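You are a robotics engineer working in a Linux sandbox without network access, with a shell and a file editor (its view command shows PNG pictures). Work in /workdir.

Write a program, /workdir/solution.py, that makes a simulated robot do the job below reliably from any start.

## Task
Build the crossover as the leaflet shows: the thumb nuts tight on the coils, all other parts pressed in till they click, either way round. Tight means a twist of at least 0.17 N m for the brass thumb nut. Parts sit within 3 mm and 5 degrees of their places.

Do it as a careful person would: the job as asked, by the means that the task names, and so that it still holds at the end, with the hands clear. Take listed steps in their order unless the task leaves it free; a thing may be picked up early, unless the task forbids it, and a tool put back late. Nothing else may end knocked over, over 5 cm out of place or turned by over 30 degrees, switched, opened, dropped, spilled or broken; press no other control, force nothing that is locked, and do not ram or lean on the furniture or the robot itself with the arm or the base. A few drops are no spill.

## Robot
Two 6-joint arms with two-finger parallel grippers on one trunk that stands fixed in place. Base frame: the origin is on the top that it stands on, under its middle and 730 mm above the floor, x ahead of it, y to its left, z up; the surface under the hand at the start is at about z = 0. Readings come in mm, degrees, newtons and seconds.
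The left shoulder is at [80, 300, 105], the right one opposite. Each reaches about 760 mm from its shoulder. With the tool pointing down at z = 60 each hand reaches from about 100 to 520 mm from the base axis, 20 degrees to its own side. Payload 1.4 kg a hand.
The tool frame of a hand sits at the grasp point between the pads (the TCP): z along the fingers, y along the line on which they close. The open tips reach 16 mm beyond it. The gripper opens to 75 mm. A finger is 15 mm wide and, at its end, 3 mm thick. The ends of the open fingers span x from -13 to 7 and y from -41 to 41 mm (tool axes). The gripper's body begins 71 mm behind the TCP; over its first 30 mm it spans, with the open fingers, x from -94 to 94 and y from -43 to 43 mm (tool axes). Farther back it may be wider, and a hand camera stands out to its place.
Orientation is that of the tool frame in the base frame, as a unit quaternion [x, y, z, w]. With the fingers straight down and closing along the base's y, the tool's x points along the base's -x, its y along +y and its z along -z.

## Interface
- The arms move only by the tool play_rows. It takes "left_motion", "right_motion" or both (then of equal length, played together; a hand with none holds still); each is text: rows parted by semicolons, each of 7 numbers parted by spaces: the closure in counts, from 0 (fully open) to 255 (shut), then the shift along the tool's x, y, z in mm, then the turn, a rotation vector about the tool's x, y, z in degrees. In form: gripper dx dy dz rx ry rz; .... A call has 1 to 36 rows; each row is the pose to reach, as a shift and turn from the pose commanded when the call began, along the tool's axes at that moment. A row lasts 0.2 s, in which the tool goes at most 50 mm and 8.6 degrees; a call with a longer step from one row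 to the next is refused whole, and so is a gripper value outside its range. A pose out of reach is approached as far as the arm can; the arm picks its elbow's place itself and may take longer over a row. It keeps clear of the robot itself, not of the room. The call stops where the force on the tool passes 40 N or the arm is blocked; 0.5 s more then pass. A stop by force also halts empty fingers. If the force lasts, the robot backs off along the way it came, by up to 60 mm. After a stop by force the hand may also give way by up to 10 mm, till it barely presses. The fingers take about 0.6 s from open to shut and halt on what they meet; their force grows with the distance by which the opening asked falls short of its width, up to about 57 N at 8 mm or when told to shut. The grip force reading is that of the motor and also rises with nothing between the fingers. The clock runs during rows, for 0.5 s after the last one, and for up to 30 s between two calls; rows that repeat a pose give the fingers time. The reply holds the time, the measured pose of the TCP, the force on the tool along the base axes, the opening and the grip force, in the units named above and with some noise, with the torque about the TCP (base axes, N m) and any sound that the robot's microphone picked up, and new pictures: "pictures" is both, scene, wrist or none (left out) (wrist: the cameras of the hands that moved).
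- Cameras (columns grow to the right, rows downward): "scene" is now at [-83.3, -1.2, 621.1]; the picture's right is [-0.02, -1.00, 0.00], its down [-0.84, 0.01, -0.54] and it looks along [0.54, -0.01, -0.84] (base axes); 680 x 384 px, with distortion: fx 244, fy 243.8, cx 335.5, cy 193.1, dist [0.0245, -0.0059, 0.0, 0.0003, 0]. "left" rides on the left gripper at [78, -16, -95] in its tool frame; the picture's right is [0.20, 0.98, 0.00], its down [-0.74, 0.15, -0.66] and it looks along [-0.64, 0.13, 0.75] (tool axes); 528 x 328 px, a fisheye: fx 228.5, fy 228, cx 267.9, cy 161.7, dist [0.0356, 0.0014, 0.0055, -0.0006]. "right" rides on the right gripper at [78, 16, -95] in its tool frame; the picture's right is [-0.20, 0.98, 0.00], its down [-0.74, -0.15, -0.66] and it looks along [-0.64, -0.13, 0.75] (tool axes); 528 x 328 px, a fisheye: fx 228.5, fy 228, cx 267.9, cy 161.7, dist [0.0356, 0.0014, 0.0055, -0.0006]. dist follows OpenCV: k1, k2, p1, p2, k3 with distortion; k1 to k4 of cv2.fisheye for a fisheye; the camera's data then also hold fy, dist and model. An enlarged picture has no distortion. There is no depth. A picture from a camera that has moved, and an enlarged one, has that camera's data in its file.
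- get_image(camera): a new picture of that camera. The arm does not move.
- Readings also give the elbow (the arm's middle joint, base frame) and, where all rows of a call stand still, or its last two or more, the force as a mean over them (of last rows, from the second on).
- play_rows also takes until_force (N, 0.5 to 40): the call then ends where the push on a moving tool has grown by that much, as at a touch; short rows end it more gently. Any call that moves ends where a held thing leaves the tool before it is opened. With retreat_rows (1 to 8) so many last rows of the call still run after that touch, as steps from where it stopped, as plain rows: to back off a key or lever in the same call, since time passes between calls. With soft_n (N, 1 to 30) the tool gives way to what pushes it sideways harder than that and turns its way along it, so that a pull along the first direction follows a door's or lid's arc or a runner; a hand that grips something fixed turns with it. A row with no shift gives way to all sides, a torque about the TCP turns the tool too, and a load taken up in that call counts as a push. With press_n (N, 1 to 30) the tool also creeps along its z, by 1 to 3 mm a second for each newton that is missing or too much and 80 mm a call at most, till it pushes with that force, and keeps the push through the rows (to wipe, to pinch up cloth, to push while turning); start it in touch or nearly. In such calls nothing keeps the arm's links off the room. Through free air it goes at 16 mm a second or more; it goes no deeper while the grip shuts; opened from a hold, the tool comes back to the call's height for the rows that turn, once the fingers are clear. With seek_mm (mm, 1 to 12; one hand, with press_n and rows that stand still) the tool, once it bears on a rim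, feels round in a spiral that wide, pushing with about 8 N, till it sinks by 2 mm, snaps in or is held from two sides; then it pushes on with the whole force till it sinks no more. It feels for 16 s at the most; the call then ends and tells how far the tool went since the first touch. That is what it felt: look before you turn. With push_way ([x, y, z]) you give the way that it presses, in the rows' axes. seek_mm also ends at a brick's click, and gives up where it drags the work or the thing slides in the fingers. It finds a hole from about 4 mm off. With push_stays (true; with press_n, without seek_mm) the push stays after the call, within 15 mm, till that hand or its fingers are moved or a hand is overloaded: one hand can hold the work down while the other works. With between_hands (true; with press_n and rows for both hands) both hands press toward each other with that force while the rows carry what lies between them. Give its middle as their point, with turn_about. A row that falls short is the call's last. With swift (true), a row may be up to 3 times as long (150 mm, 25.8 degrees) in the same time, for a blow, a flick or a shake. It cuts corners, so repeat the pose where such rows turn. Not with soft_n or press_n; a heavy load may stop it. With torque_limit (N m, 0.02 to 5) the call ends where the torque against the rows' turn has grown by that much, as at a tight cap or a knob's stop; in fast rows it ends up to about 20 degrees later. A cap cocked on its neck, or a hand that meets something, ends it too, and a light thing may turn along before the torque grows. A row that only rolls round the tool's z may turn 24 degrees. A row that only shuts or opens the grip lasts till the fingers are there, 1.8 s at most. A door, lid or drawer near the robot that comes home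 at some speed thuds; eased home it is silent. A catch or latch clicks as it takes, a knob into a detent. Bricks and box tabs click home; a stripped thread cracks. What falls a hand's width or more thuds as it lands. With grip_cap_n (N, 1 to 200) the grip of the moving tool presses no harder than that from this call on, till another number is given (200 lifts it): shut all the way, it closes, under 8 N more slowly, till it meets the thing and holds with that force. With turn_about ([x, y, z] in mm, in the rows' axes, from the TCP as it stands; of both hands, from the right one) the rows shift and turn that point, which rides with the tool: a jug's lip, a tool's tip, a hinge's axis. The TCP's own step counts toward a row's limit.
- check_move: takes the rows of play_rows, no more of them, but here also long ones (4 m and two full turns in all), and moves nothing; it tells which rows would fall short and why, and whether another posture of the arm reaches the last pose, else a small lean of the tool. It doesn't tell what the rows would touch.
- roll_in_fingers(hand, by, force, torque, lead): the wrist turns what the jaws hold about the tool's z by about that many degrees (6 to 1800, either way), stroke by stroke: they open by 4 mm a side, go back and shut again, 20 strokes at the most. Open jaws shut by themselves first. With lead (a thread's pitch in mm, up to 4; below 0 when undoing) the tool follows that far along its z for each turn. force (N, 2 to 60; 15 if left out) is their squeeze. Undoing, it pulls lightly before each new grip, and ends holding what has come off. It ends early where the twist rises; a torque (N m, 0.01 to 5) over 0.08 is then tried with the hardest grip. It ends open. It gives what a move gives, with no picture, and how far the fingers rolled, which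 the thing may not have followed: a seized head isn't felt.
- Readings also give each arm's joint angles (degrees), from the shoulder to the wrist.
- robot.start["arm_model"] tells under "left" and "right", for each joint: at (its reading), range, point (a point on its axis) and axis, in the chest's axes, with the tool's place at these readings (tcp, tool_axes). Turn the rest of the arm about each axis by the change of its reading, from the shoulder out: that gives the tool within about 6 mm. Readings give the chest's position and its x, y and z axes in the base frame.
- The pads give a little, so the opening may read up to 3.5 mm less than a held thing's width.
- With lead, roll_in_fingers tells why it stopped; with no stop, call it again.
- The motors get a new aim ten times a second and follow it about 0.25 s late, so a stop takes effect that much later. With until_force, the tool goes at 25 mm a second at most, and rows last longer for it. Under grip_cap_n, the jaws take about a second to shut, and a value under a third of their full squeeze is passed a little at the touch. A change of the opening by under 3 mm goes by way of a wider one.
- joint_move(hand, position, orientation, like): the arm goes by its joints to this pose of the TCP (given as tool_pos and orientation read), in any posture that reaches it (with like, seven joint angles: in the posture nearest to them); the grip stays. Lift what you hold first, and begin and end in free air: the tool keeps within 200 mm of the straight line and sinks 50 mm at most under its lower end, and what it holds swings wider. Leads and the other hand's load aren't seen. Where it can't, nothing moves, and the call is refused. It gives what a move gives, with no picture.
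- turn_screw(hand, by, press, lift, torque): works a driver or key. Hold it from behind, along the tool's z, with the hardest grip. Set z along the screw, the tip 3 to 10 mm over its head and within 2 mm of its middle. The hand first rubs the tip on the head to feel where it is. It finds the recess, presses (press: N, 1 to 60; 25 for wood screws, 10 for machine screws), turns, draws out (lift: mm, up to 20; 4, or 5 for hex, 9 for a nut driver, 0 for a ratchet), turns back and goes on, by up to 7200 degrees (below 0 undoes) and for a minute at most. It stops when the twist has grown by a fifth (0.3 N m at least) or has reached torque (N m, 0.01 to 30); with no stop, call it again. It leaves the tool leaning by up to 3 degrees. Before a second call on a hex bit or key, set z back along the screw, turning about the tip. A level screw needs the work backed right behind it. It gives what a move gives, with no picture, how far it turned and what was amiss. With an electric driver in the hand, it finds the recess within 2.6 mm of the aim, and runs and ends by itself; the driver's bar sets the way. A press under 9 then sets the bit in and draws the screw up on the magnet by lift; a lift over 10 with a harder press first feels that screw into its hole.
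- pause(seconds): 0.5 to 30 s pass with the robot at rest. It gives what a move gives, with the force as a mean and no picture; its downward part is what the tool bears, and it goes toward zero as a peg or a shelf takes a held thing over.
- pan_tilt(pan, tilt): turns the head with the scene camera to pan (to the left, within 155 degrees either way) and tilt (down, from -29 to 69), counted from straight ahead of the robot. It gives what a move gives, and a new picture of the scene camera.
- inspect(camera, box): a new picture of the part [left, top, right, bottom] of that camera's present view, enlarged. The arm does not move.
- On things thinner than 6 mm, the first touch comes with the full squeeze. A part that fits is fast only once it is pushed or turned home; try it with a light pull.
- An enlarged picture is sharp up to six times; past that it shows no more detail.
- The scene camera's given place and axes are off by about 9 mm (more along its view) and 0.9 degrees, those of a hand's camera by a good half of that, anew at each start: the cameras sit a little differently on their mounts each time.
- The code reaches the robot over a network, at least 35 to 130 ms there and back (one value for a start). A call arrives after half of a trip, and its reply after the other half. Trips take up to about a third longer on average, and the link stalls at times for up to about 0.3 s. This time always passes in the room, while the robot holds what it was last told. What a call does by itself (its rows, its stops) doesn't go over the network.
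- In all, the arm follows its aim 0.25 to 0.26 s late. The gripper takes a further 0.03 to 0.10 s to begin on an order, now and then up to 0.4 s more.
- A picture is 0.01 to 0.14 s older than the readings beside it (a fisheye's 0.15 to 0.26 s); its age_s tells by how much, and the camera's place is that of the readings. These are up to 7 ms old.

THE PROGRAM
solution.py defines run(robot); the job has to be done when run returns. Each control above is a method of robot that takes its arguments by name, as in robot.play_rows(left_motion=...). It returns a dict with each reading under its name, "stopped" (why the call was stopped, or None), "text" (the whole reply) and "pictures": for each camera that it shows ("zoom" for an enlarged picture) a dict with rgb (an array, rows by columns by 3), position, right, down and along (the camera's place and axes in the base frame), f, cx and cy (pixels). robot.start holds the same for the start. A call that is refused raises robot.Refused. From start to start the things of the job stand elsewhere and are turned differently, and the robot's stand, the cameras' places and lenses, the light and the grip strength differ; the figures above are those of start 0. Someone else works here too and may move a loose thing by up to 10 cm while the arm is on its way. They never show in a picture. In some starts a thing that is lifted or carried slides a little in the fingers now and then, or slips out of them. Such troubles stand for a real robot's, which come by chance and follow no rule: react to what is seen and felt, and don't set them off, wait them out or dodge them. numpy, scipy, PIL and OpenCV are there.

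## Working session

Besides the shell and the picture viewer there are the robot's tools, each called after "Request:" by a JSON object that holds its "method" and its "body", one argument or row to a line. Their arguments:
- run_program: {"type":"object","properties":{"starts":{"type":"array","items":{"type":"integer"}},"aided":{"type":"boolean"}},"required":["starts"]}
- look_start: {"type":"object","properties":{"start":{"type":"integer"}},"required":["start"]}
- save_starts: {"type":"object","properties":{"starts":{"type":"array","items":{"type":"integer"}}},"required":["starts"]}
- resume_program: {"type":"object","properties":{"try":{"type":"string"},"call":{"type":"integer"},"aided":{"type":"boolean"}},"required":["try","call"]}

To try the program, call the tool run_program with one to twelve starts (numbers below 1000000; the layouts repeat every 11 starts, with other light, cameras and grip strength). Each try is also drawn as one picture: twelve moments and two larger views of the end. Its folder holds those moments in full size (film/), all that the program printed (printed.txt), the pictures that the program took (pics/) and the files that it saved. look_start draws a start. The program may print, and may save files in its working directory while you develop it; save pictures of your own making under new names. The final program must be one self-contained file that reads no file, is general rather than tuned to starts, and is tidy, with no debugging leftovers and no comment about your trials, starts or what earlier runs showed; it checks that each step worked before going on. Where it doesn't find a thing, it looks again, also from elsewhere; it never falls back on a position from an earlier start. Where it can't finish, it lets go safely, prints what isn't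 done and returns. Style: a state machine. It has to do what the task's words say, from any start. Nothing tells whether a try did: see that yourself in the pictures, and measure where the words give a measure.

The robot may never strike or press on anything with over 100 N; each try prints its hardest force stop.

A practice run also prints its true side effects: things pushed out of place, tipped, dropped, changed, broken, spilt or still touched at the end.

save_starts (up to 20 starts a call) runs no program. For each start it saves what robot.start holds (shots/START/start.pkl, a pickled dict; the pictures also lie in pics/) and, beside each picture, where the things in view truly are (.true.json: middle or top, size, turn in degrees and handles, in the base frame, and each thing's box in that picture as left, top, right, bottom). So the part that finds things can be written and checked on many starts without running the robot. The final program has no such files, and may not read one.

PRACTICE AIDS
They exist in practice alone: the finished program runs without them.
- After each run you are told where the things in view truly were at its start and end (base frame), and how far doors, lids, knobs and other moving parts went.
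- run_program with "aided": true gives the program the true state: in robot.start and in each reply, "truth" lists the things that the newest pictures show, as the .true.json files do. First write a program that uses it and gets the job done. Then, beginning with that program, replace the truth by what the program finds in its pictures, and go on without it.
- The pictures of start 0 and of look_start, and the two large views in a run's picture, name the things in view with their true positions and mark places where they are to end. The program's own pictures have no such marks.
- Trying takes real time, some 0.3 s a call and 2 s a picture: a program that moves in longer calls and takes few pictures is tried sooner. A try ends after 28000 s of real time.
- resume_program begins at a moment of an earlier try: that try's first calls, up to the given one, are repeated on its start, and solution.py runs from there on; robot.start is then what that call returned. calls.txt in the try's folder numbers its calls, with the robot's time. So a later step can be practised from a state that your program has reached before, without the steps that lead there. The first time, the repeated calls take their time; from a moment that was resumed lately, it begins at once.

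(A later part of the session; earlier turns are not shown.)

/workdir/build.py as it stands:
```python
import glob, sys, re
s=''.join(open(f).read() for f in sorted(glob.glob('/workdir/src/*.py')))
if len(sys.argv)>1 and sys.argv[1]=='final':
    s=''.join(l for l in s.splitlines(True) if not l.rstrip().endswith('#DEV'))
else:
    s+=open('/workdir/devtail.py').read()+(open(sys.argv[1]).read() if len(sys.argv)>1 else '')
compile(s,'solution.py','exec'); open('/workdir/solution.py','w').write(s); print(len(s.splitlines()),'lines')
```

```bash
cd /workdir && python build.py final && cp -r src src_049 && wc -l solution.py && awk 'length>120' solution.py | head && grep -n "DEV\|truth\|open(" solution.py | head; python - <<'E'
import ast,re,collections
s=open('solution.py').read()
t=ast.parse(s)
names=collections.Counter(re.findall(r'[A-Za-z_][A-Za-z_0-9]*',s))
for n in ast.walk(t):
    if isinstance(n,(ast.FunctionDef,ast.ClassDef)) and names[n.name]<2: print('unused def',n.name)
    if isinstance(n,ast.Name) and isinstance(n.ctx,ast.Store) and names[n.id]<2: print('unused name',n.id,n.lineno)
    if isinstance(n,ast.Attribute) and isinstance(n.ctx,ast.Store) and names[n.attr]<2: print('unused attr',n.attr,n.lineno)
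for f in ast.walk(t):
    if isinstance(f,ast.FunctionDef):
        st={n.id for n in ast.walk(f) if isinstance(n,ast.Name) and isinstance(n.ctx,ast.Store)}|{a.arg for a in f.args.args}
        ld={n.id for n in ast.walk(f) if isinstance(n,ast.Name) and isinstance(n.ctx,ast.Load)}
        for x in st-ld-{'_','self','cls'}: print('unused local',f.name,x)
E
sed -n '/^class Job/,$p' solution.py | head -420
```

```text
2468 lines
2468 solution.py
unused def __post_init__
class Job:
    MOST_FAILURES = 10
    NUT_PITCH, NUT_TURNS, NUT_OPENING = 1.0, 6.0, 42.0
    NUT_BEARS, NUT_TIGHT = 0.14, 0.32  # twists in N m

    def __init__(self, robot):
        self.robot = robot
        self.head = Head(robot)
        self.arms = [Arm(robot, hand) for hand in HANDS]
        self.fixed = [Body(BOARD, np.eye(4)), Body(GROUND, np.eye(4))]
        self.room = self.planner = None
        self.trunk, self.phantoms = [], []  # phantoms: parts that a closer look did not bear out
        self.loose, self.fitted, self.slack = [], {}, None  # slack: the place of a nut that is yet to be tightened
        self.part = self.place = self.move = None
        self.held = None  # the held part's pose in the tool
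        self.engaged = self.level = False  # whether that part is in its socket, and whether it lay level there
        self.counts, self.failed_grasps, self.misses = Counter(), [], []

    def run(self):
        state = self.survey
        while state:
            try:
                state = state()
            except (Trouble, self.robot.Refused) as trouble:
                print(f"{state.__name__}: {trouble}")
                state = self.after_trouble(state)
        for place in self.todo:
            print(f"Not done: the {place.kind.name} at {place.at} is not fitted.")
        if self.slack:
            print(f"Not done: the thumb nut at {self.slack.at} is not tight.")

    def after_trouble(self, state):
        if state == self.let_go:
            return None
        if state == self.stop:
            return self.let_go
        return self.stop if self.count("failures") > self.MOST_FAILURES else self.recover

    def count(self, name):
        self.counts[name] += 1
        return self.counts[name]

    @property
    def todo(self):
        return [place for place in PLACES if place not in self.fitted]

    @property
    def arm(self):
        return self.move.arm

    def others(self):
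        """All parts but the one at hand."""
        return [part for part in (*self.loose, *self.fitted.values()) if part is not self.part]

    def give_way(self, arm):
        for other in self.arms:
            if other is not arm:
                other.park(self.room)

    def travel(self, arm, tool, opening):
        self.give_way(arm)
        load = np.zeros((0, 3)) if self.held is None else apply(self.held, self.part.kind.points)
        arm.calibration.residual = np.eye(4)
        arm.travel(arm.calibration.joints(tool), self.room, np.vstack([arm.points(opening), load]))

    # -- Seeing with a hand's camera -------------------------------------------

    @staticmethod
    def hand_in(arm, view):
        return Body(finger_solids(arm.opening) + PALM, view.pose @ inverse(arm.calibration.mount))

    def surroundings(self, arm, view):
        """What a hand's camera may see besides the board: the ground, the hand and the parts."""
        hand = self.hand_in(arm, view)
        bodies = [*self.fixed[1:], hand, *self.others()]
        if self.part:
            bodies.append(self.part if self.held is None else Body(self.part.solids, hand.pose @ self.held))
        return bodies

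    def register(self, arm, view, guess, prior, stages):
        """Correct the pose of a hand's camera by the board's edges."""
        view.pose = inverse(guess) @ view.pose
        for steps in stages:
            fit = fit_pose(view, self.fixed[0], self.surroundings(arm, view), prior, steps, 6)
            view.pose = inverse(fit.pose) @ view.pose
        return fit.support > 0.47

    def sight_board(self, arm, point):
        """Take a picture of the board round a point and take out what is left of the arm's error there."""
        for radius, reach in ((62, 4.5), (110, 14)):
            view = arm.look(point, radius)
            guess = search_pose(view, [np.eye(4)], BOARD, self.surroundings(arm, view), reach * view.scale(point), 2.5)
            if self.register(arm, view, guess, information(2.5, 0.35, about=point), ((2.5, 1.5), (1.0,))):
                arm.calibration.residual = view.pose @ inverse(arm.camera) @ arm.calibration.residual
                return view
        raise Trouble("the board does not show in the hand's picture")

    def doubt(self, part):
        """What speaks against a part: that it could be a bit of the robot's trunk, or was sought there in vain."""
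        gap = min(body.distance(part.position) for body in self.trunk)
        if gap < (15 if MATERIALS.index("black") in part.kind.colours else -6):
            return 2.0
        in_vain = sum(norm(other.position - part.position) < 15 for other in self.phantoms if other.kind is part.kind)
        return 0.25 * in_vain + 0.25 * (gap < 15)

    def sight_part(self, arm, kind, point, radius, least=0.75):
        """The loose part of this kind that a hand's camera shows near a point, if any."""
        view = arm.look(point, radius)
        scenery = [*self.fixed, self.hand_in(arm, view), *self.others()]
        finder = Finder(view, scenery, point, 1.5)
        spots = finder.spots(kind)
        found = finder.best(kind, [point, *spots[norm((spots - point)[:, :2]) < radius][:2]], least)
        for part in found:
            grounded = finder.settle(kind, part.pose, self.fixed)
            part.pose = blend(part.pose, grounded, 2.4 / max(norm((grounded - part.pose)[:3, 3]), 6))
            return part

    def sight_near(self, arm, view, expected, sway):
        """Fit the part at hand where it is expected or, if that is clearly better, slid or turned in the fingers."""
        kind, centre = self.part.kind, expected[:3, 3]
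        tool = view.pose @ inverse(arm.calibration.mount)
        others = near(view, [*self.fixed, *self.others(), Body(finger_solids(arm.opening), tool)],
                      centre, 2.5 * kind.bound)
        scale = view.scale(centre)
        steps = np.maximum(scale * np.array([0.7, 0.45, 0.25, 0.15]), 0.8)

        def fit(pitches, spread):
            guesses = [nudge(expected, np.r_[0, 0, 0, pitch * tool[:3, 1]], centre) for pitch in pitches]
            start = search_pose(view, guesses or [expected], kind.solids, others,
                                11 * scale * bool(guesses), 0.6 * scale, 1.5 * scale)
            prior = information(1.0, spread, tool[:3, :3])
            return fit_part(view, kind, start, others, prior, steps, 0.7 * scale)

        fits = [fit((), 0.05), fit((0,), 0.05), fit(range(-24, 25, 8), sway)]
        turned = norm(difference(fits[2].pose, expected, centre)[3:])
        if kind.round:  # its outline says little of its lean
            doubt = 18 if turned > 9 else np.inf
        else:
            doubt = 7 if 3 < turned < 12 else 15
        best = fits[np.argmax([fit.evidence / scale for fit in fits] - np.array([0, 5, doubt]))]
        if best.support < 0.3:
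            raise Trouble(f"the {kind.name} does not show where it should")
        return best.pose

    def sight_held(self, view, foot=None):
        """See how the held part lies in the fingers.

        Its size in the picture tells its distance only roughly. That follows better from the height of
        its foot on the ground or, in free air, from the fact that a part which slides goes straight down.
        """
        tool = view.pose @ inverse(self.arm.calibration.mount)
        expected = tool @ self.held
        seen = self.sight_near(self.arm, view, expected, (0.5, 6, 0.5))
        ray, gap = unit(seen[:3, 3] - view.eye), (seen - expected)[:3, 3]
        if foot is not None:
            seen = view.slide(seen, 0, foot + self.part.kind.below(seen))
        elif abs(gap @ ray) > 5.5 and norm(np.cross(gap, ray)) < 2 and not self.misses:
            seen = shift(*(-0.2 * ray * (gap @ ray))) @ seen
        else:
            seen = self.plumb(view, seen, expected)
        self.held = inverse(tool) @ seen

    @staticmethod
    def plumb(view, seen, model):
        """A pose moved along the line of sight till it is as nearly above or below a model as can be."""
        ray, gap = seen[:3, 3] - view.eye, (model - seen)[:3, 3]
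        weighted = ray * (1, 1, 0.01)
        return shift(*(ray * (gap @ weighted) / (ray @ weighted))) @ seen

    def check_grip(self, arm, width):
        if not -4 < arm.opening - width < 2:
            raise Trouble(f"the fingers are {arm.opening:.0f} mm apart on a part {width:.0f} mm wide")

    # -- Finding things --------------------------------------------------------

    def survey(self):
        """Find the loose parts with the scene camera."""
        self.part = None
        self.give_way(None)
        view = self.head.overview(self.count("surveys") - 1, self.fitted.values())
        if self.room is None:
            self.fixed.append(self.head.leaflet())
            for arm in self.arms:
                arm.calibration.base = self.head.base
            self.map_room()
        finder = Finder(view, [*self.fixed, *self.fitted.values()], np.zeros(3), 0.1, self.doubt)
        least = np.interp(self.counts["searches"], (0, 1, 3, 5), (0.8, 0.68, 0.56, 0.44))
        found = finder.find_all([place.kind for place in self.todo], least)
        for part, earlier in itertools.product(found, self.loose):
            if part.kind is earlier.kind and norm(part.position - earlier.position) < 20:
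                part.pose = part.kind.twin(part.pose, earlier.pose)
        self.loose = found
        self.room.furnish(self.others())
        return self.calibrate

    def map_room(self):
        self.trunk = [Body(MAST, self.head.base), *(arm.pedestal for arm in self.arms)]
        self.room = Room([*self.fixed, *self.trunk, Body(FURNITURE, np.eye(4))])
        self.room.furnish(self.others())
        self.planner = Planner(self.arms, self.room)

    def viewpoints(self, arm, targets, distance):
        """Poses in free air from which a hand's camera is aimed at one of these points."""
        aim = inverse(shift(z=distance)) @ inverse(arm.calibration.mount)
        tools = np.array([shift(*target) @ spin(z=heading) @ spin(y=180 + pitch) @ spin(x=lean)
                          @ pose(arm.calibration.mount[:3, :3]) @ aim
                          for target in targets for heading in range(0, 360, 20)
                          for pitch in (-10, 12, 34) for lean in (-20, 0, 20)])
        costs = self.planner.rate(arm, tools, FULL_OPENING, 10, least=36)
        return tools[np.isfinite(costs) & (arm.margin(tools) > 12)]

    def calibrate(self):
        """Calibrate each arm from a few widely different views of the board."""
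        for arm in self.arms:
            calibration = arm.calibration
            if len(calibration.samples) >= 7:
                continue
            side = np.sign((calibration.base @ np.r_[arm.kinematics.base, 1])[1])
            tools = self.viewpoints(arm, [(x, side * y, 0) for x in (-30, 20) for y in (-40, 30, 95)], 235)
            joints = calibration.joints(tools) * (2.5, 1.5, 1.5, 1.5, 1.5, 0.7)
            chosen = [norm(joints - joints.mean(0)).argmin()]
            for _ in range(11):
                chosen.append(norm(joints[:, None] - joints[chosen]).min(1).argmax())
            chosen[1:7] = sorted(chosen[1:7], key=lambda index: joints[index, 5])
            views, mounted = [], False
            for tool in tools[chosen]:
                if len(calibration.samples) < 7:
                    self.travel(arm, tool, FULL_OPENING)
                    views.append(arm.look(apply(arm.camera, (0, -12, 235)), 160))
                    mounted |= arm.find_mount(views)
                    self.add_sample(arm, views[-1])
            arm.light = np.median([view.light_on_mat([self.fixed[0], *self.surroundings(arm, view)])
                                   for view in views], axis=0)
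            if len(calibration.samples) < 7 or not mounted:
                calibration.samples = []
                raise Trouble(f"the {arm.hand} hand's camera does not show the board and the fingers")
            self.map_room()
        return self.choose

    def add_sample(self, arm, view):
        view.pose = arm.camera
        guesses = [nudge(np.eye(4), np.r_[0, 0, 0, angle * view.pose[:3, 2]], view.eye) for angle in (-4, 0, 4)]
        reach = 45 if arm.calibration.samples else 84
        guess = search_pose(view, guesses, BOARD, self.surroundings(arm, view), reach, 3)
        if self.register(arm, view, guess, information(20, 3), ((3, 3, 2), (1.3, 0.8))):
            arm.calibration.add(arm.joints, arm.play, view.pose)

    def lookout(self, arm, target):
        """A pose, if there is one, from which a hand's camera sees a point clear of the fingers."""
        tools = self.viewpoints(arm, target + lattice((-100, -100, 0), (100, 100, 0), 50), 270)
        if len(tools):
            sights = unit((inverse(tools @ arm.calibration.mount) @ np.r_[target, 1])[:, :3])
            costs = self.planner.rate(arm, tools, FULL_OPENING, 10) + 20 * norm(sights - (0, -0.25, 0.97)) ** 2
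            return tools[costs.argmin()]

    def search(self):
        """Look for a missing part from elsewhere: with the head turned, then with the hands' cameras."""
        searches, kind = self.count("searches"), self.todo[0].kind
        if searches > 8:
            print(f"There is no {kind.name} that a hand can take.")
            return self.stop
        if searches % 3:
            return self.survey
        self.part = None
        for arm, side in zip(self.arms, (1, -1)):
            spots = np.multiply([(-160, 60), (-130, 300), (20, 320), (170, 280), (140, 80), (0, 60)], (1, side))
            for spot in (apply(arm.pedestal.pose, 75 * X)[:2], *spots):
                target = np.r_[spot, MAT_TOP]
                tool = self.lookout(arm, target)
                if tool is not None:
                    arm.closure = 0.0
                    self.travel(arm, tool, FULL_OPENING)
                    part = self.sight_part(arm, kind, target, 170, 0.85)
                    if part:
                        self.loose.append(part)
                        return self.choose
        return self.survey

    # -- Picking up ------------------------------------------------------------

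    def plan(self, part, stay):
        self.part = part
        self.room.furnish(self.others())
        places = [place for place in self.todo if place.kind is part.kind]
        move, place = self.planner.plan(part, places, self.others(), stay, self.failed_grasps)
        return move, place

    def choose(self):
        """Of the parts that come next in the leaflet, take one that lies on the board or else the easiest."""
        if self.slack:
            return self.tighten
        if not self.todo:
            return self.verify
        plans = [(*self.plan(part, 0.4), part) for part in self.loose if part.kind is self.todo[0].kind]
        plans = [plan for plan in plans if plan[0]]
        if not plans:
            self.phantoms += [part for part in self.loose if part.kind is self.todo[0].kind]
            return self.search
        self.move, self.place, self.part = min(
            plans, key=lambda plan: (ground_level(plan[2].position) < BOARD_TOP, plan[0].cost))
        self.counts["looks"] = self.counts["regrips"] = 0
        return self.look

    def look(self):
        """Go above the part, find it from close by and plan again."""
        arm, part = self.arm, self.part
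        self.room.furnish([part, *self.others()])
        arm.closure = arm.closure_for(self.move.opening)
        above = raised(self.move.tool, self.move.lift)
        self.failed_grasps.append(self.move.tool)
        self.travel(arm, above, self.move.opening)
        self.failed_grasps.pop()
        seen = (self.sight_part(arm, part.kind, part.position, part.kind.bound + 26)
                or self.sight_part(arm, part.kind, part.position, 130))
        if not seen:
            self.loose.remove(part)
            self.phantoms.append(part)
            if self.counts["searches"]:
                self.rise(arm)
                return self.search
            raise Trouble(f"the {part.kind.name} is not where it was")
        moved = norm(seen.position - part.position)
        part.pose = part.kind.twin(seen.pose, part.pose)
        looks = self.count("looks")
        move, place = self.plan(part, 1.5 * looks)
        if move is None or looks > 5:
            raise Trouble(f"there is no grasp for the {part.kind.name}")
        self.move, self.place = move, place
        alike = moved < 15 and norm(turn_vector(inverse(above) @ move.tool)) < 32
        confirmed = moved < 6 and looks > 2
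        return self.grasp if move.arm is arm and (alike or confirmed) else self.look

    def grasp(self):
        """Take the part, and see how it lies in the fingers before it leaves the ground."""
        arm, move, part = self.arm, self.move, self.part
        self.failed_grasps.append(move.tool)
        self.misses = []
        arm.closure = arm.closure_for(move.opening)
        if norm(turn_vector(inverse(arm.goal) @ move.tool)) > 6:
            self.room.furnish([part, *self.others()])
            self.travel(arm, raised(move.tool, move.lift), move.opening)
            self.room.furnish(self.others())
        arm.settle(raised(move.tool, min(part.kind.bound + 4, move.lift)), 1.5)
        arm.settle(move.tool, 1.2, 60)
        gap = (arm.tool - move.tool)[:3, 3]
        if np.hypot(norm(gap[:2]), max(gap[2], 0)) > 3.5:
            raise Trouble(f"the hand does not get down to the {part.kind.name}")
        arm.grip(0)
        self.check_grip(arm, move.width)
        self.held = move.held.copy()
        self.held[[0, 2], 3] = apply(inverse(arm.tool), part.position)[[0, 2]]
        self.sight_held(arm.look(part.position, part.kind.bound + 9), part.position[2] - part.kind.below(part.pose))
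        arm.glide(raised(arm.goal, move.lift))
        self.check_grip(arm, move.width)
        return self.carry if move.final else self.set_down

    def set_down(self):
        """Leave the part on the mat for a new grasp."""
        arm, move, part = self.arm, self.move, self.part
        self.travel(arm, shift(z=Planner.LIFT - 10) @ move.target @ inverse(self.held), move.width)
        self.check_grip(arm, move.width)
        self.sight_held(arm.look(move.target[:3, 3] + (Planner.LIFT - 10) * Z, part.kind.bound + 12))
        self.put(move.target)
        self.failed_grasps.pop()
        if self.count("regrasps") > 5:
            raise Trouble(f"the {part.kind.name} does not come to lie as it should")
        return self.choose

    def put(self, target):
        """Lower the held part on to the mat and let go of it."""
        arm, tool = self.arm, target @ inverse(self.held)
        arm.settle(shift(z=6) @ tool, 2.0)
        arm.glide(shift(z=-0.5) @ tool, 25, free=False)
        arm.grip(self.move.width + Planner.WIDE)
        self.held = None
        self.part.pose = self.part.kind.levelled(target, MAT_TOP)
        arm.glide(raised(tool, Planner.LIFT))

    # -- Fitting ---------------------------------------------------------------

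    def height(self):
        """How far the held part is above its place."""
        return (self.arm.tool @ self.held)[2, 3] - self.place.pose[2, 3]

    def seat(self, height=0.0, aside=(0, 0)):
        """The tool's pose that has the held part so far above and beside its place."""
        return shift(*aside, height) @ self.move.target @ inverse(self.held)

    def offset(self):
        """How far the foot of the held part is beside its place."""
        foot = (0, 0, -np.sign(self.move.target[2, 2]) * self.part.kind.size[2] / 2)
        return (apply(self.arm.tool @ self.held, foot) - apply(self.move.target, foot))[:2]

    def sight_place(self):
        """See the board and the held part in one picture."""
        self.check_grip(self.arm, self.move.width)
        view = self.sight_board(self.arm, (self.arm.tool @ self.held)[:3, 3] - 6 * Z)
        self.sight_held(view)
        return view

    def face_place(self):
        """Turn the part's target the way that leaves the hand most room."""
        arm, move, place = self.arm, self.move, self.place
        targets = place.pose @ place.kind.symmetries
        tools = targets @ inverse(self.held)
        costs = self.planner.rate(arm, tools, move.width + Planner.NARROW, place.hover, least=-3.0, spare=2.0)
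        if not np.isfinite(costs.min()):
            raise Trouble(f"the {place.kind.name} can't be fitted the way it lies in the fingers")
        costs += np.nan_to_num(np.abs(arm.calibration.joints(tools) - arm.joints).max(-1)) / 150
        move.target = targets[costs.argmin()]

    def carry(self):
        """Bring the part above its place."""
        self.face_place()
        self.travel(self.arm, self.seat(self.place.hover), self.move.width)
        self.misses, self.arm.clicked = [], False
        return self.align

    def align(self):
        """Hold the part a little above its stud or socket and correct by a picture."""
```

```bash
cd /workdir && sed -n '/^class Job/,$p' solution.py | tail -n +421
```

```text
        arm, gap = self.arm, self.place.depth + 6
        for _ in range(3):
            before = self.held
            self.sight_place()
            if norm(turn_vector(inverse(before) @ self.held)) > 4:
                if self.count("turns") % 4 == 0:
                    raise Trouble(f"the {self.part.kind.name} keeps turning in the fingers")
                return self.carry
            change = difference(self.seat(gap), arm.tool, arm.tool[:3, 3])
            if norm(change[:3]) < 3 and norm(change[3:]) < 2:
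                break
            arm.settle(self.seat(gap), 2.0, 40)
        return self.insert

    def next_aim(self):
        """Where to try: close to the place, but away from the spots at which the part has stayed on the rim."""
        spots = lattice((-3, -3), (3, 3), 0.25)
        sight = unit((self.place.pose - self.arm.camera)[:2, 3])
        belief = np.exp(-0.5 * ((spots @ sight / 1.3) ** 2 + (spots @ (-sight[1], sight[0]) / 0.7) ** 2))
        for miss in self.misses:
            belief *= 1 - 0.8 * np.exp(-0.5 * (norm(spots - miss) / 0.7) ** 2)
        return spots[(np.exp(-0.5 * (norm(spots[:, None] - spots) / 0.9) ** 2) @ belief).argmax()]

    def insert(self):
        """Lower the part; if it stays on the rim, see where it is and try again."""
        arm, place, aim = self.arm, self.place, self.next_aim()
        if self.misses:
            arm.glide(shift(z=5) @ arm.tool, 40, free=False)
            arm.glide(self.seat(place.depth + 6, aim), 40)
        arm.glide(self.seat(place.depth - 6, aim), 20, push=place.push)
        depth = place.depth if arm.clicked else self.sight_depth()
        in_mouth = depth > 1.3 or (depth > -0.5 and norm(self.offset()) < 0.6)
        if place.fixing == "click" and depth < 3 and in_mouth:
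            arm.glide(self.seat(place.depth - 6, aim), 20, push=14)
            depth = place.depth if arm.clicked else self.sight_depth()
        if depth < 3:
            return self.missed
        self.engaged = True
        return self.press if place.fixing == "click" else self.lower

    def missed(self):
        """Note where the part has stayed on the rim, which also tells its height in the fingers."""
        arm, place = self.arm, self.place
        if not self.misses or self.height() > place.depth:
            part, eye = arm.tool @ self.held, arm.camera[:3, 3]
            self.held = inverse(arm.tool) @ along_ray(part, eye, part[:3, 3] - eye, place.pose[2, 3] + place.depth)
        self.misses.append(self.offset())
        self.engaged = False
        if len(self.misses) > 11:
            raise Trouble(f"the {place.kind.name} does not go in")
        return self.insert

    def sight_depth(self):
        """How far the part has gone in: by the hand's height and, till the rim has been felt, by a slanting view."""
        view, place = self.sight_place(), self.place
        sighted = (self.plumb(view, self.arm.tool @ self.held, place.pose) - place.pose)[2, 3]
        trust = 0 if self.misses else min(1 - unit(place.pose[:3, 3] - view.eye)[2] ** 2, 0.5)
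        return place.depth - trust * sighted - (1 - trust) * self.height()

    def rest(self):
        """How far above its place the part is when the hand lets go."""
        return self.NUT_TURNS * self.NUT_PITCH * (self.place.fixing == "thread")

    def lower(self):
        """Slide a coil down its stud, or a nut down to its thread, easing off where it catches."""
        for _ in range(10):
            before = self.height()
            if before < self.rest() + 1.5:
                break
            self.arm.glide(self.seat(max(self.rest(), before - 10)), 40, push=1.5)
            if self.height() > self.place.depth - 2:
                return self.missed
            if self.height() < self.rest() + 3:
                break
            if before - self.height() < 3:
                self.arm.glide(self.seat(self.height() + 4), 40, free=False)
        return self.release

    def press(self):
        """Press the held part into its socket."""
        arm = self.arm
        if not arm.clicked:
            arm.glide(self.seat(), 25, push=14)
        arm.glide(self.seat(), 40, push=1.0)
        return self.release

    def release(self):
        """Let go, and see whether the part is in; if it is not, take it again, higher up, and go on."""
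        arm, place, kind = self.arm, self.place, self.part.kind
        arm.grip(self.move.width + Planner.NARROW)
        self.move.tool, self.held, self.engaged = arm.tool, None, False
        self.part.pose = expected = shift(z=self.rest()) @ self.move.target
        if not (arm.clicked and place.fixing == "click"):
            view = self.sight_board(arm, place.pose[:3, 3])
            seen = self.plumb(view, self.sight_near(arm, view, expected, 4), expected)
            miss = difference(kind.twin(seen, expected), expected, expected[:3, 3])
            self.level = norm(miss[3:]) < 3.5
            limit = 4.0 if place.fixing == "click" else 2.5
            if norm(miss[:3]) > limit or norm(miss[3:]) > 3 * limit:
                return self.regrip(seen)
        arm.glide(shift(z=kind.size[2] / 2 + 14) @ arm.tool, 80)
        return self.thumb if place.fixing == "click" else self.placed

    def thumb(self):
        """Press on the part's top with the fingertips, which sets it level and clicks it home."""
        arm, kind = self.arm, self.part.kind
        top = self.place.pose[:3, 3] + kind.size[2] / 2 * Z
        tool = pose(arm.goal[:3, :3], top) @ shift(z=-TIP)
        arm.grip(3)
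        arm.settle(shift(z=7) @ tool, 1.2, 60)
        for force in (12, 19):
            arm.glide(tool, 25, push=force)
            if arm.clicked:
                break
        left = (arm.tool - tool)[2, 3]
        arm.glide(shift(z=20) @ tool, 60)
        if arm.clicked:
            return self.placed
        if not (kind.two_faced and self.level and left < 2.5):
            raise Trouble(f"the {kind.name} does not click")
        print(f"The {kind.name} lies in its place but does not click, so it is taken to be upside down.")
        self.part.pose = self.part.pose @ spin(x=180)
        return self.withdraw

    def withdraw(self):
        """Draw the part out slowly by the way it went in, so that the board stays in its cradle, and lay it aside."""
        arm, move = self.arm, self.move
        arm.grip(move.width + Planner.NARROW + 2)
        arm.settle(shift(z=16) @ move.tool, 1.0, 40)
        arm.settle(move.tool, 1.0, 40)
        arm.grip(0)
        self.check_grip(arm, move.width)
        self.held = inverse(arm.tool) @ self.part.pose
        arm.unwind()
        arm.glide(shift(z=self.place.hover) @ arm.tool, 12, free=False)
        self.put_back()
        return self.choose

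    def placed(self):
        """Count the part as fitted."""
        self.loose.remove(self.part)
        self.fitted[self.place], self.part = Part(self.place.kind, self.place.pose), None
        self.room.furnish(self.others())
        if self.place.fixing == "thread":
            self.slack = self.place
        return self.tighten if self.slack else self.done

    def regrip(self, seen):
        arm = self.arm
        if self.count("regrips") > 3:
            raise Trouble(f"the {self.part.kind.name} does not go home")
        tips = apply(arm.tool, (0, 0, TIP))[2] - seen[2, 3]
        arm.glide(shift(z=np.clip(self.part.kind.size[2] / 2 - 5 - tips, 0, 4)) @ arm.tool, 40)
        arm.grip(0)
        self.check_grip(arm, self.move.width)
        self.held = inverse(arm.tool) @ seen
        self.sight_place()
        arm.glide(self.seat(self.height() + 2), 40, free=False)
        self.misses = []
        return self.insert

    def tighten(self):
        """Run the nut down stroke by stroke, the last turns slowly, till the twist shows it tight."""
        place = self.place = self.slack
        self.part = self.fitted[place]
        self.room.furnish(self.others())
        arm, tools = self.planner.stroke(place, self.NUT_OPENING)
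        if arm is None:
            raise Trouble("no hand can turn the thumb nut")
        self.room.furnish([self.part, *self.others()])
        arm.closure = arm.closure_for(self.NUT_OPENING)
        self.travel(arm, shift(z=place.hover) @ tools[0], self.NUT_OPENING)
        left = self.turns_left(arm)
        sweep = (len(tools) - 1) * Planner.PITCH_STEP / 360

        def stroke(turns):
            return arm.calibration.joints(shift(z=self.NUT_PITCH * max(turns, 0)) @ tools)

        arm.settle(shift(z=self.NUT_PITCH * left) @ tools[0], 1.0, 60)
        while True:
            arm.grip(0)
            self.check_grip(arm, place.kind.size[0])
            if left - sweep > 1.0:
                arm.twist(stroke(left - 1.5))
            elif self.snug(arm, stroke(left - 1.5)):
                break
            reached = norm(stroke(left) - arm.joints).argmin()
            left -= reached * Planner.PITCH_STEP / 360
            if left < -3:
                raise Trouble("the thumb nut does not get tight")
            arm.grip(self.NUT_OPENING)
            arm.twist(stroke(left)[reached::-1])
        arm.unwind()
        arm.grip(self.NUT_OPENING)
        arm.glide(shift(z=place.hover) @ arm.tool, 80)
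        if self.turns_left(arm) > 2:
            raise Trouble("the thumb nut is tight before it is down")
        self.slack = self.part = None
        return self.done

    def snug(self, arm, path):
        """Turn the nut slowly along a stroke, and step by step once it bears. Tells whether it is tight."""
        at = 0
        while at < len(path) - 1:
            at += 1
            arm.twist(path[at:at + 1])
            if arm.moment[2] > self.NUT_TIGHT:
                return True
            if arm.moment[2] < self.NUT_BEARS and at < len(path) - 4:
                arm.twist(path[at + 1:-2], self.NUT_BEARS)
                at = norm(path - arm.joints).argmin()
        return False

    def turns_left(self, arm):
        """How many turns the nut is above its coil, as a picture shows."""
        home = self.place.pose
        view = self.sight_board(arm, home[:3, 3])
        seen = self.sight_near(arm, view, shift(z=3) @ home, 2)
        return (self.plumb(view, seen, home) - home)[2, 3] / self.NUT_PITCH

    def done(self):
        print(f"Fitted: the {self.place.kind.name} at {self.place.at}.")
        self.counts, self.failed_grasps, self.phantoms = Counter(), [], []
        return self.choose

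    # -- Troubles and the end --------------------------------------------------

    def free_hands(self):
        """Put a part that is still held back on the mat, open the fingers and lift the hands."""
        for arm in self.arms:
            if arm.parked:
                continue
            if self.held is not None and not self.engaged and arm.closure > 250 and arm.opening > 4:
                self.put_back()
                continue
            if arm.closure > 250:
                arm.unwind()
                arm.grip(arm.opening + Planner.NARROW + 2)
            self.held, self.engaged = None, False
            self.rise(arm)

    def rise(self, arm):
        """Lift a hand straight up: clear of the tallest things, or as far as its own arm allows."""
        for height in np.arange(85 - apply(arm.tool, (0, 0, TIP))[2], 3, -10):
            way = np.array([raised(arm.tool, step) for step in np.linspace(0, height, 9)])
            gaps = arm.gap(way, arm.opening)
            if arm.margin(way[-1]) > 1 and gaps.min() >= min(gaps[0], 8):
                with contextlib.suppress(Trouble):
                    arm.glide(way[-1], 80)
                break

    def put_back(self):
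        """Lay the held part on the mat: flat if that can be, else as it is held or with the hand upright."""
        arm, kind = self.arm, self.part.kind
        self.rise(arm)
        lying = pose((arm.tool @ self.held)[:3, :3])
        rests = pose(kind.levelled(lying, 0)[:3, :3]), lying, pose(align(arm.tool[:3, 2], -Z)) @ lying
        for rest, drop in itertools.product(rests, (1, 8)):
            targets = np.array([shift(*spot, MAT_TOP + kind.below(rest) + drop) @ spin(z=angle) @ rest
                                for spot in self.planner.spots(kind, self.others()) for angle in range(0, 360, 30)])
            tools = targets @ inverse(self.held)
            costs = self.planner.rate(arm, tools, self.move.width + Planner.WIDE, Planner.LIFT, least=0.0)
            costs += np.nan_to_num(np.abs(arm.calibration.joints(tools) - arm.joints).max(-1)) / 40
            if np.isfinite(costs.min()):
                self.travel(arm, shift(z=Planner.LIFT - 10) @ tools[costs.argmin()], self.move.width)
                return self.put(targets[costs.argmin()])
        raise Trouble(f"there is no room to put the {kind.name} down")

    def recover(self):
        """After a trouble, free the hands and look at the table afresh."""
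        if self.engaged and self.arm.opening > self.move.width - 4:
            return self.release
        self.free_hands()
        return self.survey

    def verify(self):
        """With the hands clear, see that every part is in its place; fit one anew only if it lies elsewhere."""
        self.part = None
        self.give_way(None)
        unseen = list(self.fitted)
        for gaze in range(len(Head.GAZES)):
            view = self.head.overview(gaze, self.fitted.values())
            board = fit_pose(view, self.fixed[0], [*self.fixed[1:], *self.fitted.values()],
                             information(3, 1), (2, 1, 1))
            unseen = [place for place in unseen if not self.shows(view, place, board.pose)]
            if not unseen:
                return self.stop
        finder = Finder(view, [*self.fixed, *self.fitted.values()], np.zeros(3), 0.1, self.doubt)
        for place in unseen:
            strays = finder.find_all([place.kind], 1.0)
            if strays:
                del self.fitted[place]
                self.loose += strays
            else:
                print(f"Not sure: the {place.kind.name} at {place.at} was fitted, but does not show well.")
        return self.choose if self.todo else self.stop

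    def shows(self, view, place, board):
        """Whether the scene picture shows a part in its place, given the pose of the board."""
        part = Body(place.kind.solids, board @ place.pose)
        others = [Body(body.solids, board @ body.pose) for body in (*self.fixed, *self.fitted.values())
                  if body is not self.fitted[place]]
        others = near(view, others, part.pose[:3, 3], 2 * place.kind.bound)
        fit = fit_pose(view, part, others, information(1.0, 0.5), (1.3, 0.8), 2.5)
        miss = norm((self.plumb(view, fit.pose, part.pose) - part.pose)[:3, 3])
        return fit.support > 0.55 and miss < 3.6

    def stop(self):
        """End with the hands empty and clear of the work."""
        self.free_hands()
        self.give_way(None)

    def let_go(self):
        """Open the fingers, low over the table, where nothing better has worked."""
        for arm in self.arms:
            if arm.closure > 250:
                if self.held is not None and not self.engaged:
                    points = np.vstack([arm.points(FULL_OPENING), apply(self.held, self.part.kind.points)])
                    drop = self.room.clearance(arm.tool[None], points)[1, 0] - 3
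                    drops = [drop for drop in np.linspace(drop, 0, 8) if arm.margin(shift(z=-drop) @ arm.tool) > 1]
                    arm.glide(shift(z=-max(drops, default=0)) @ arm.tool, 60)
                arm.grip(arm.opening + Planner.WIDE)
                self.rise(arm)


def run(robot):
    Job(robot).run()
```

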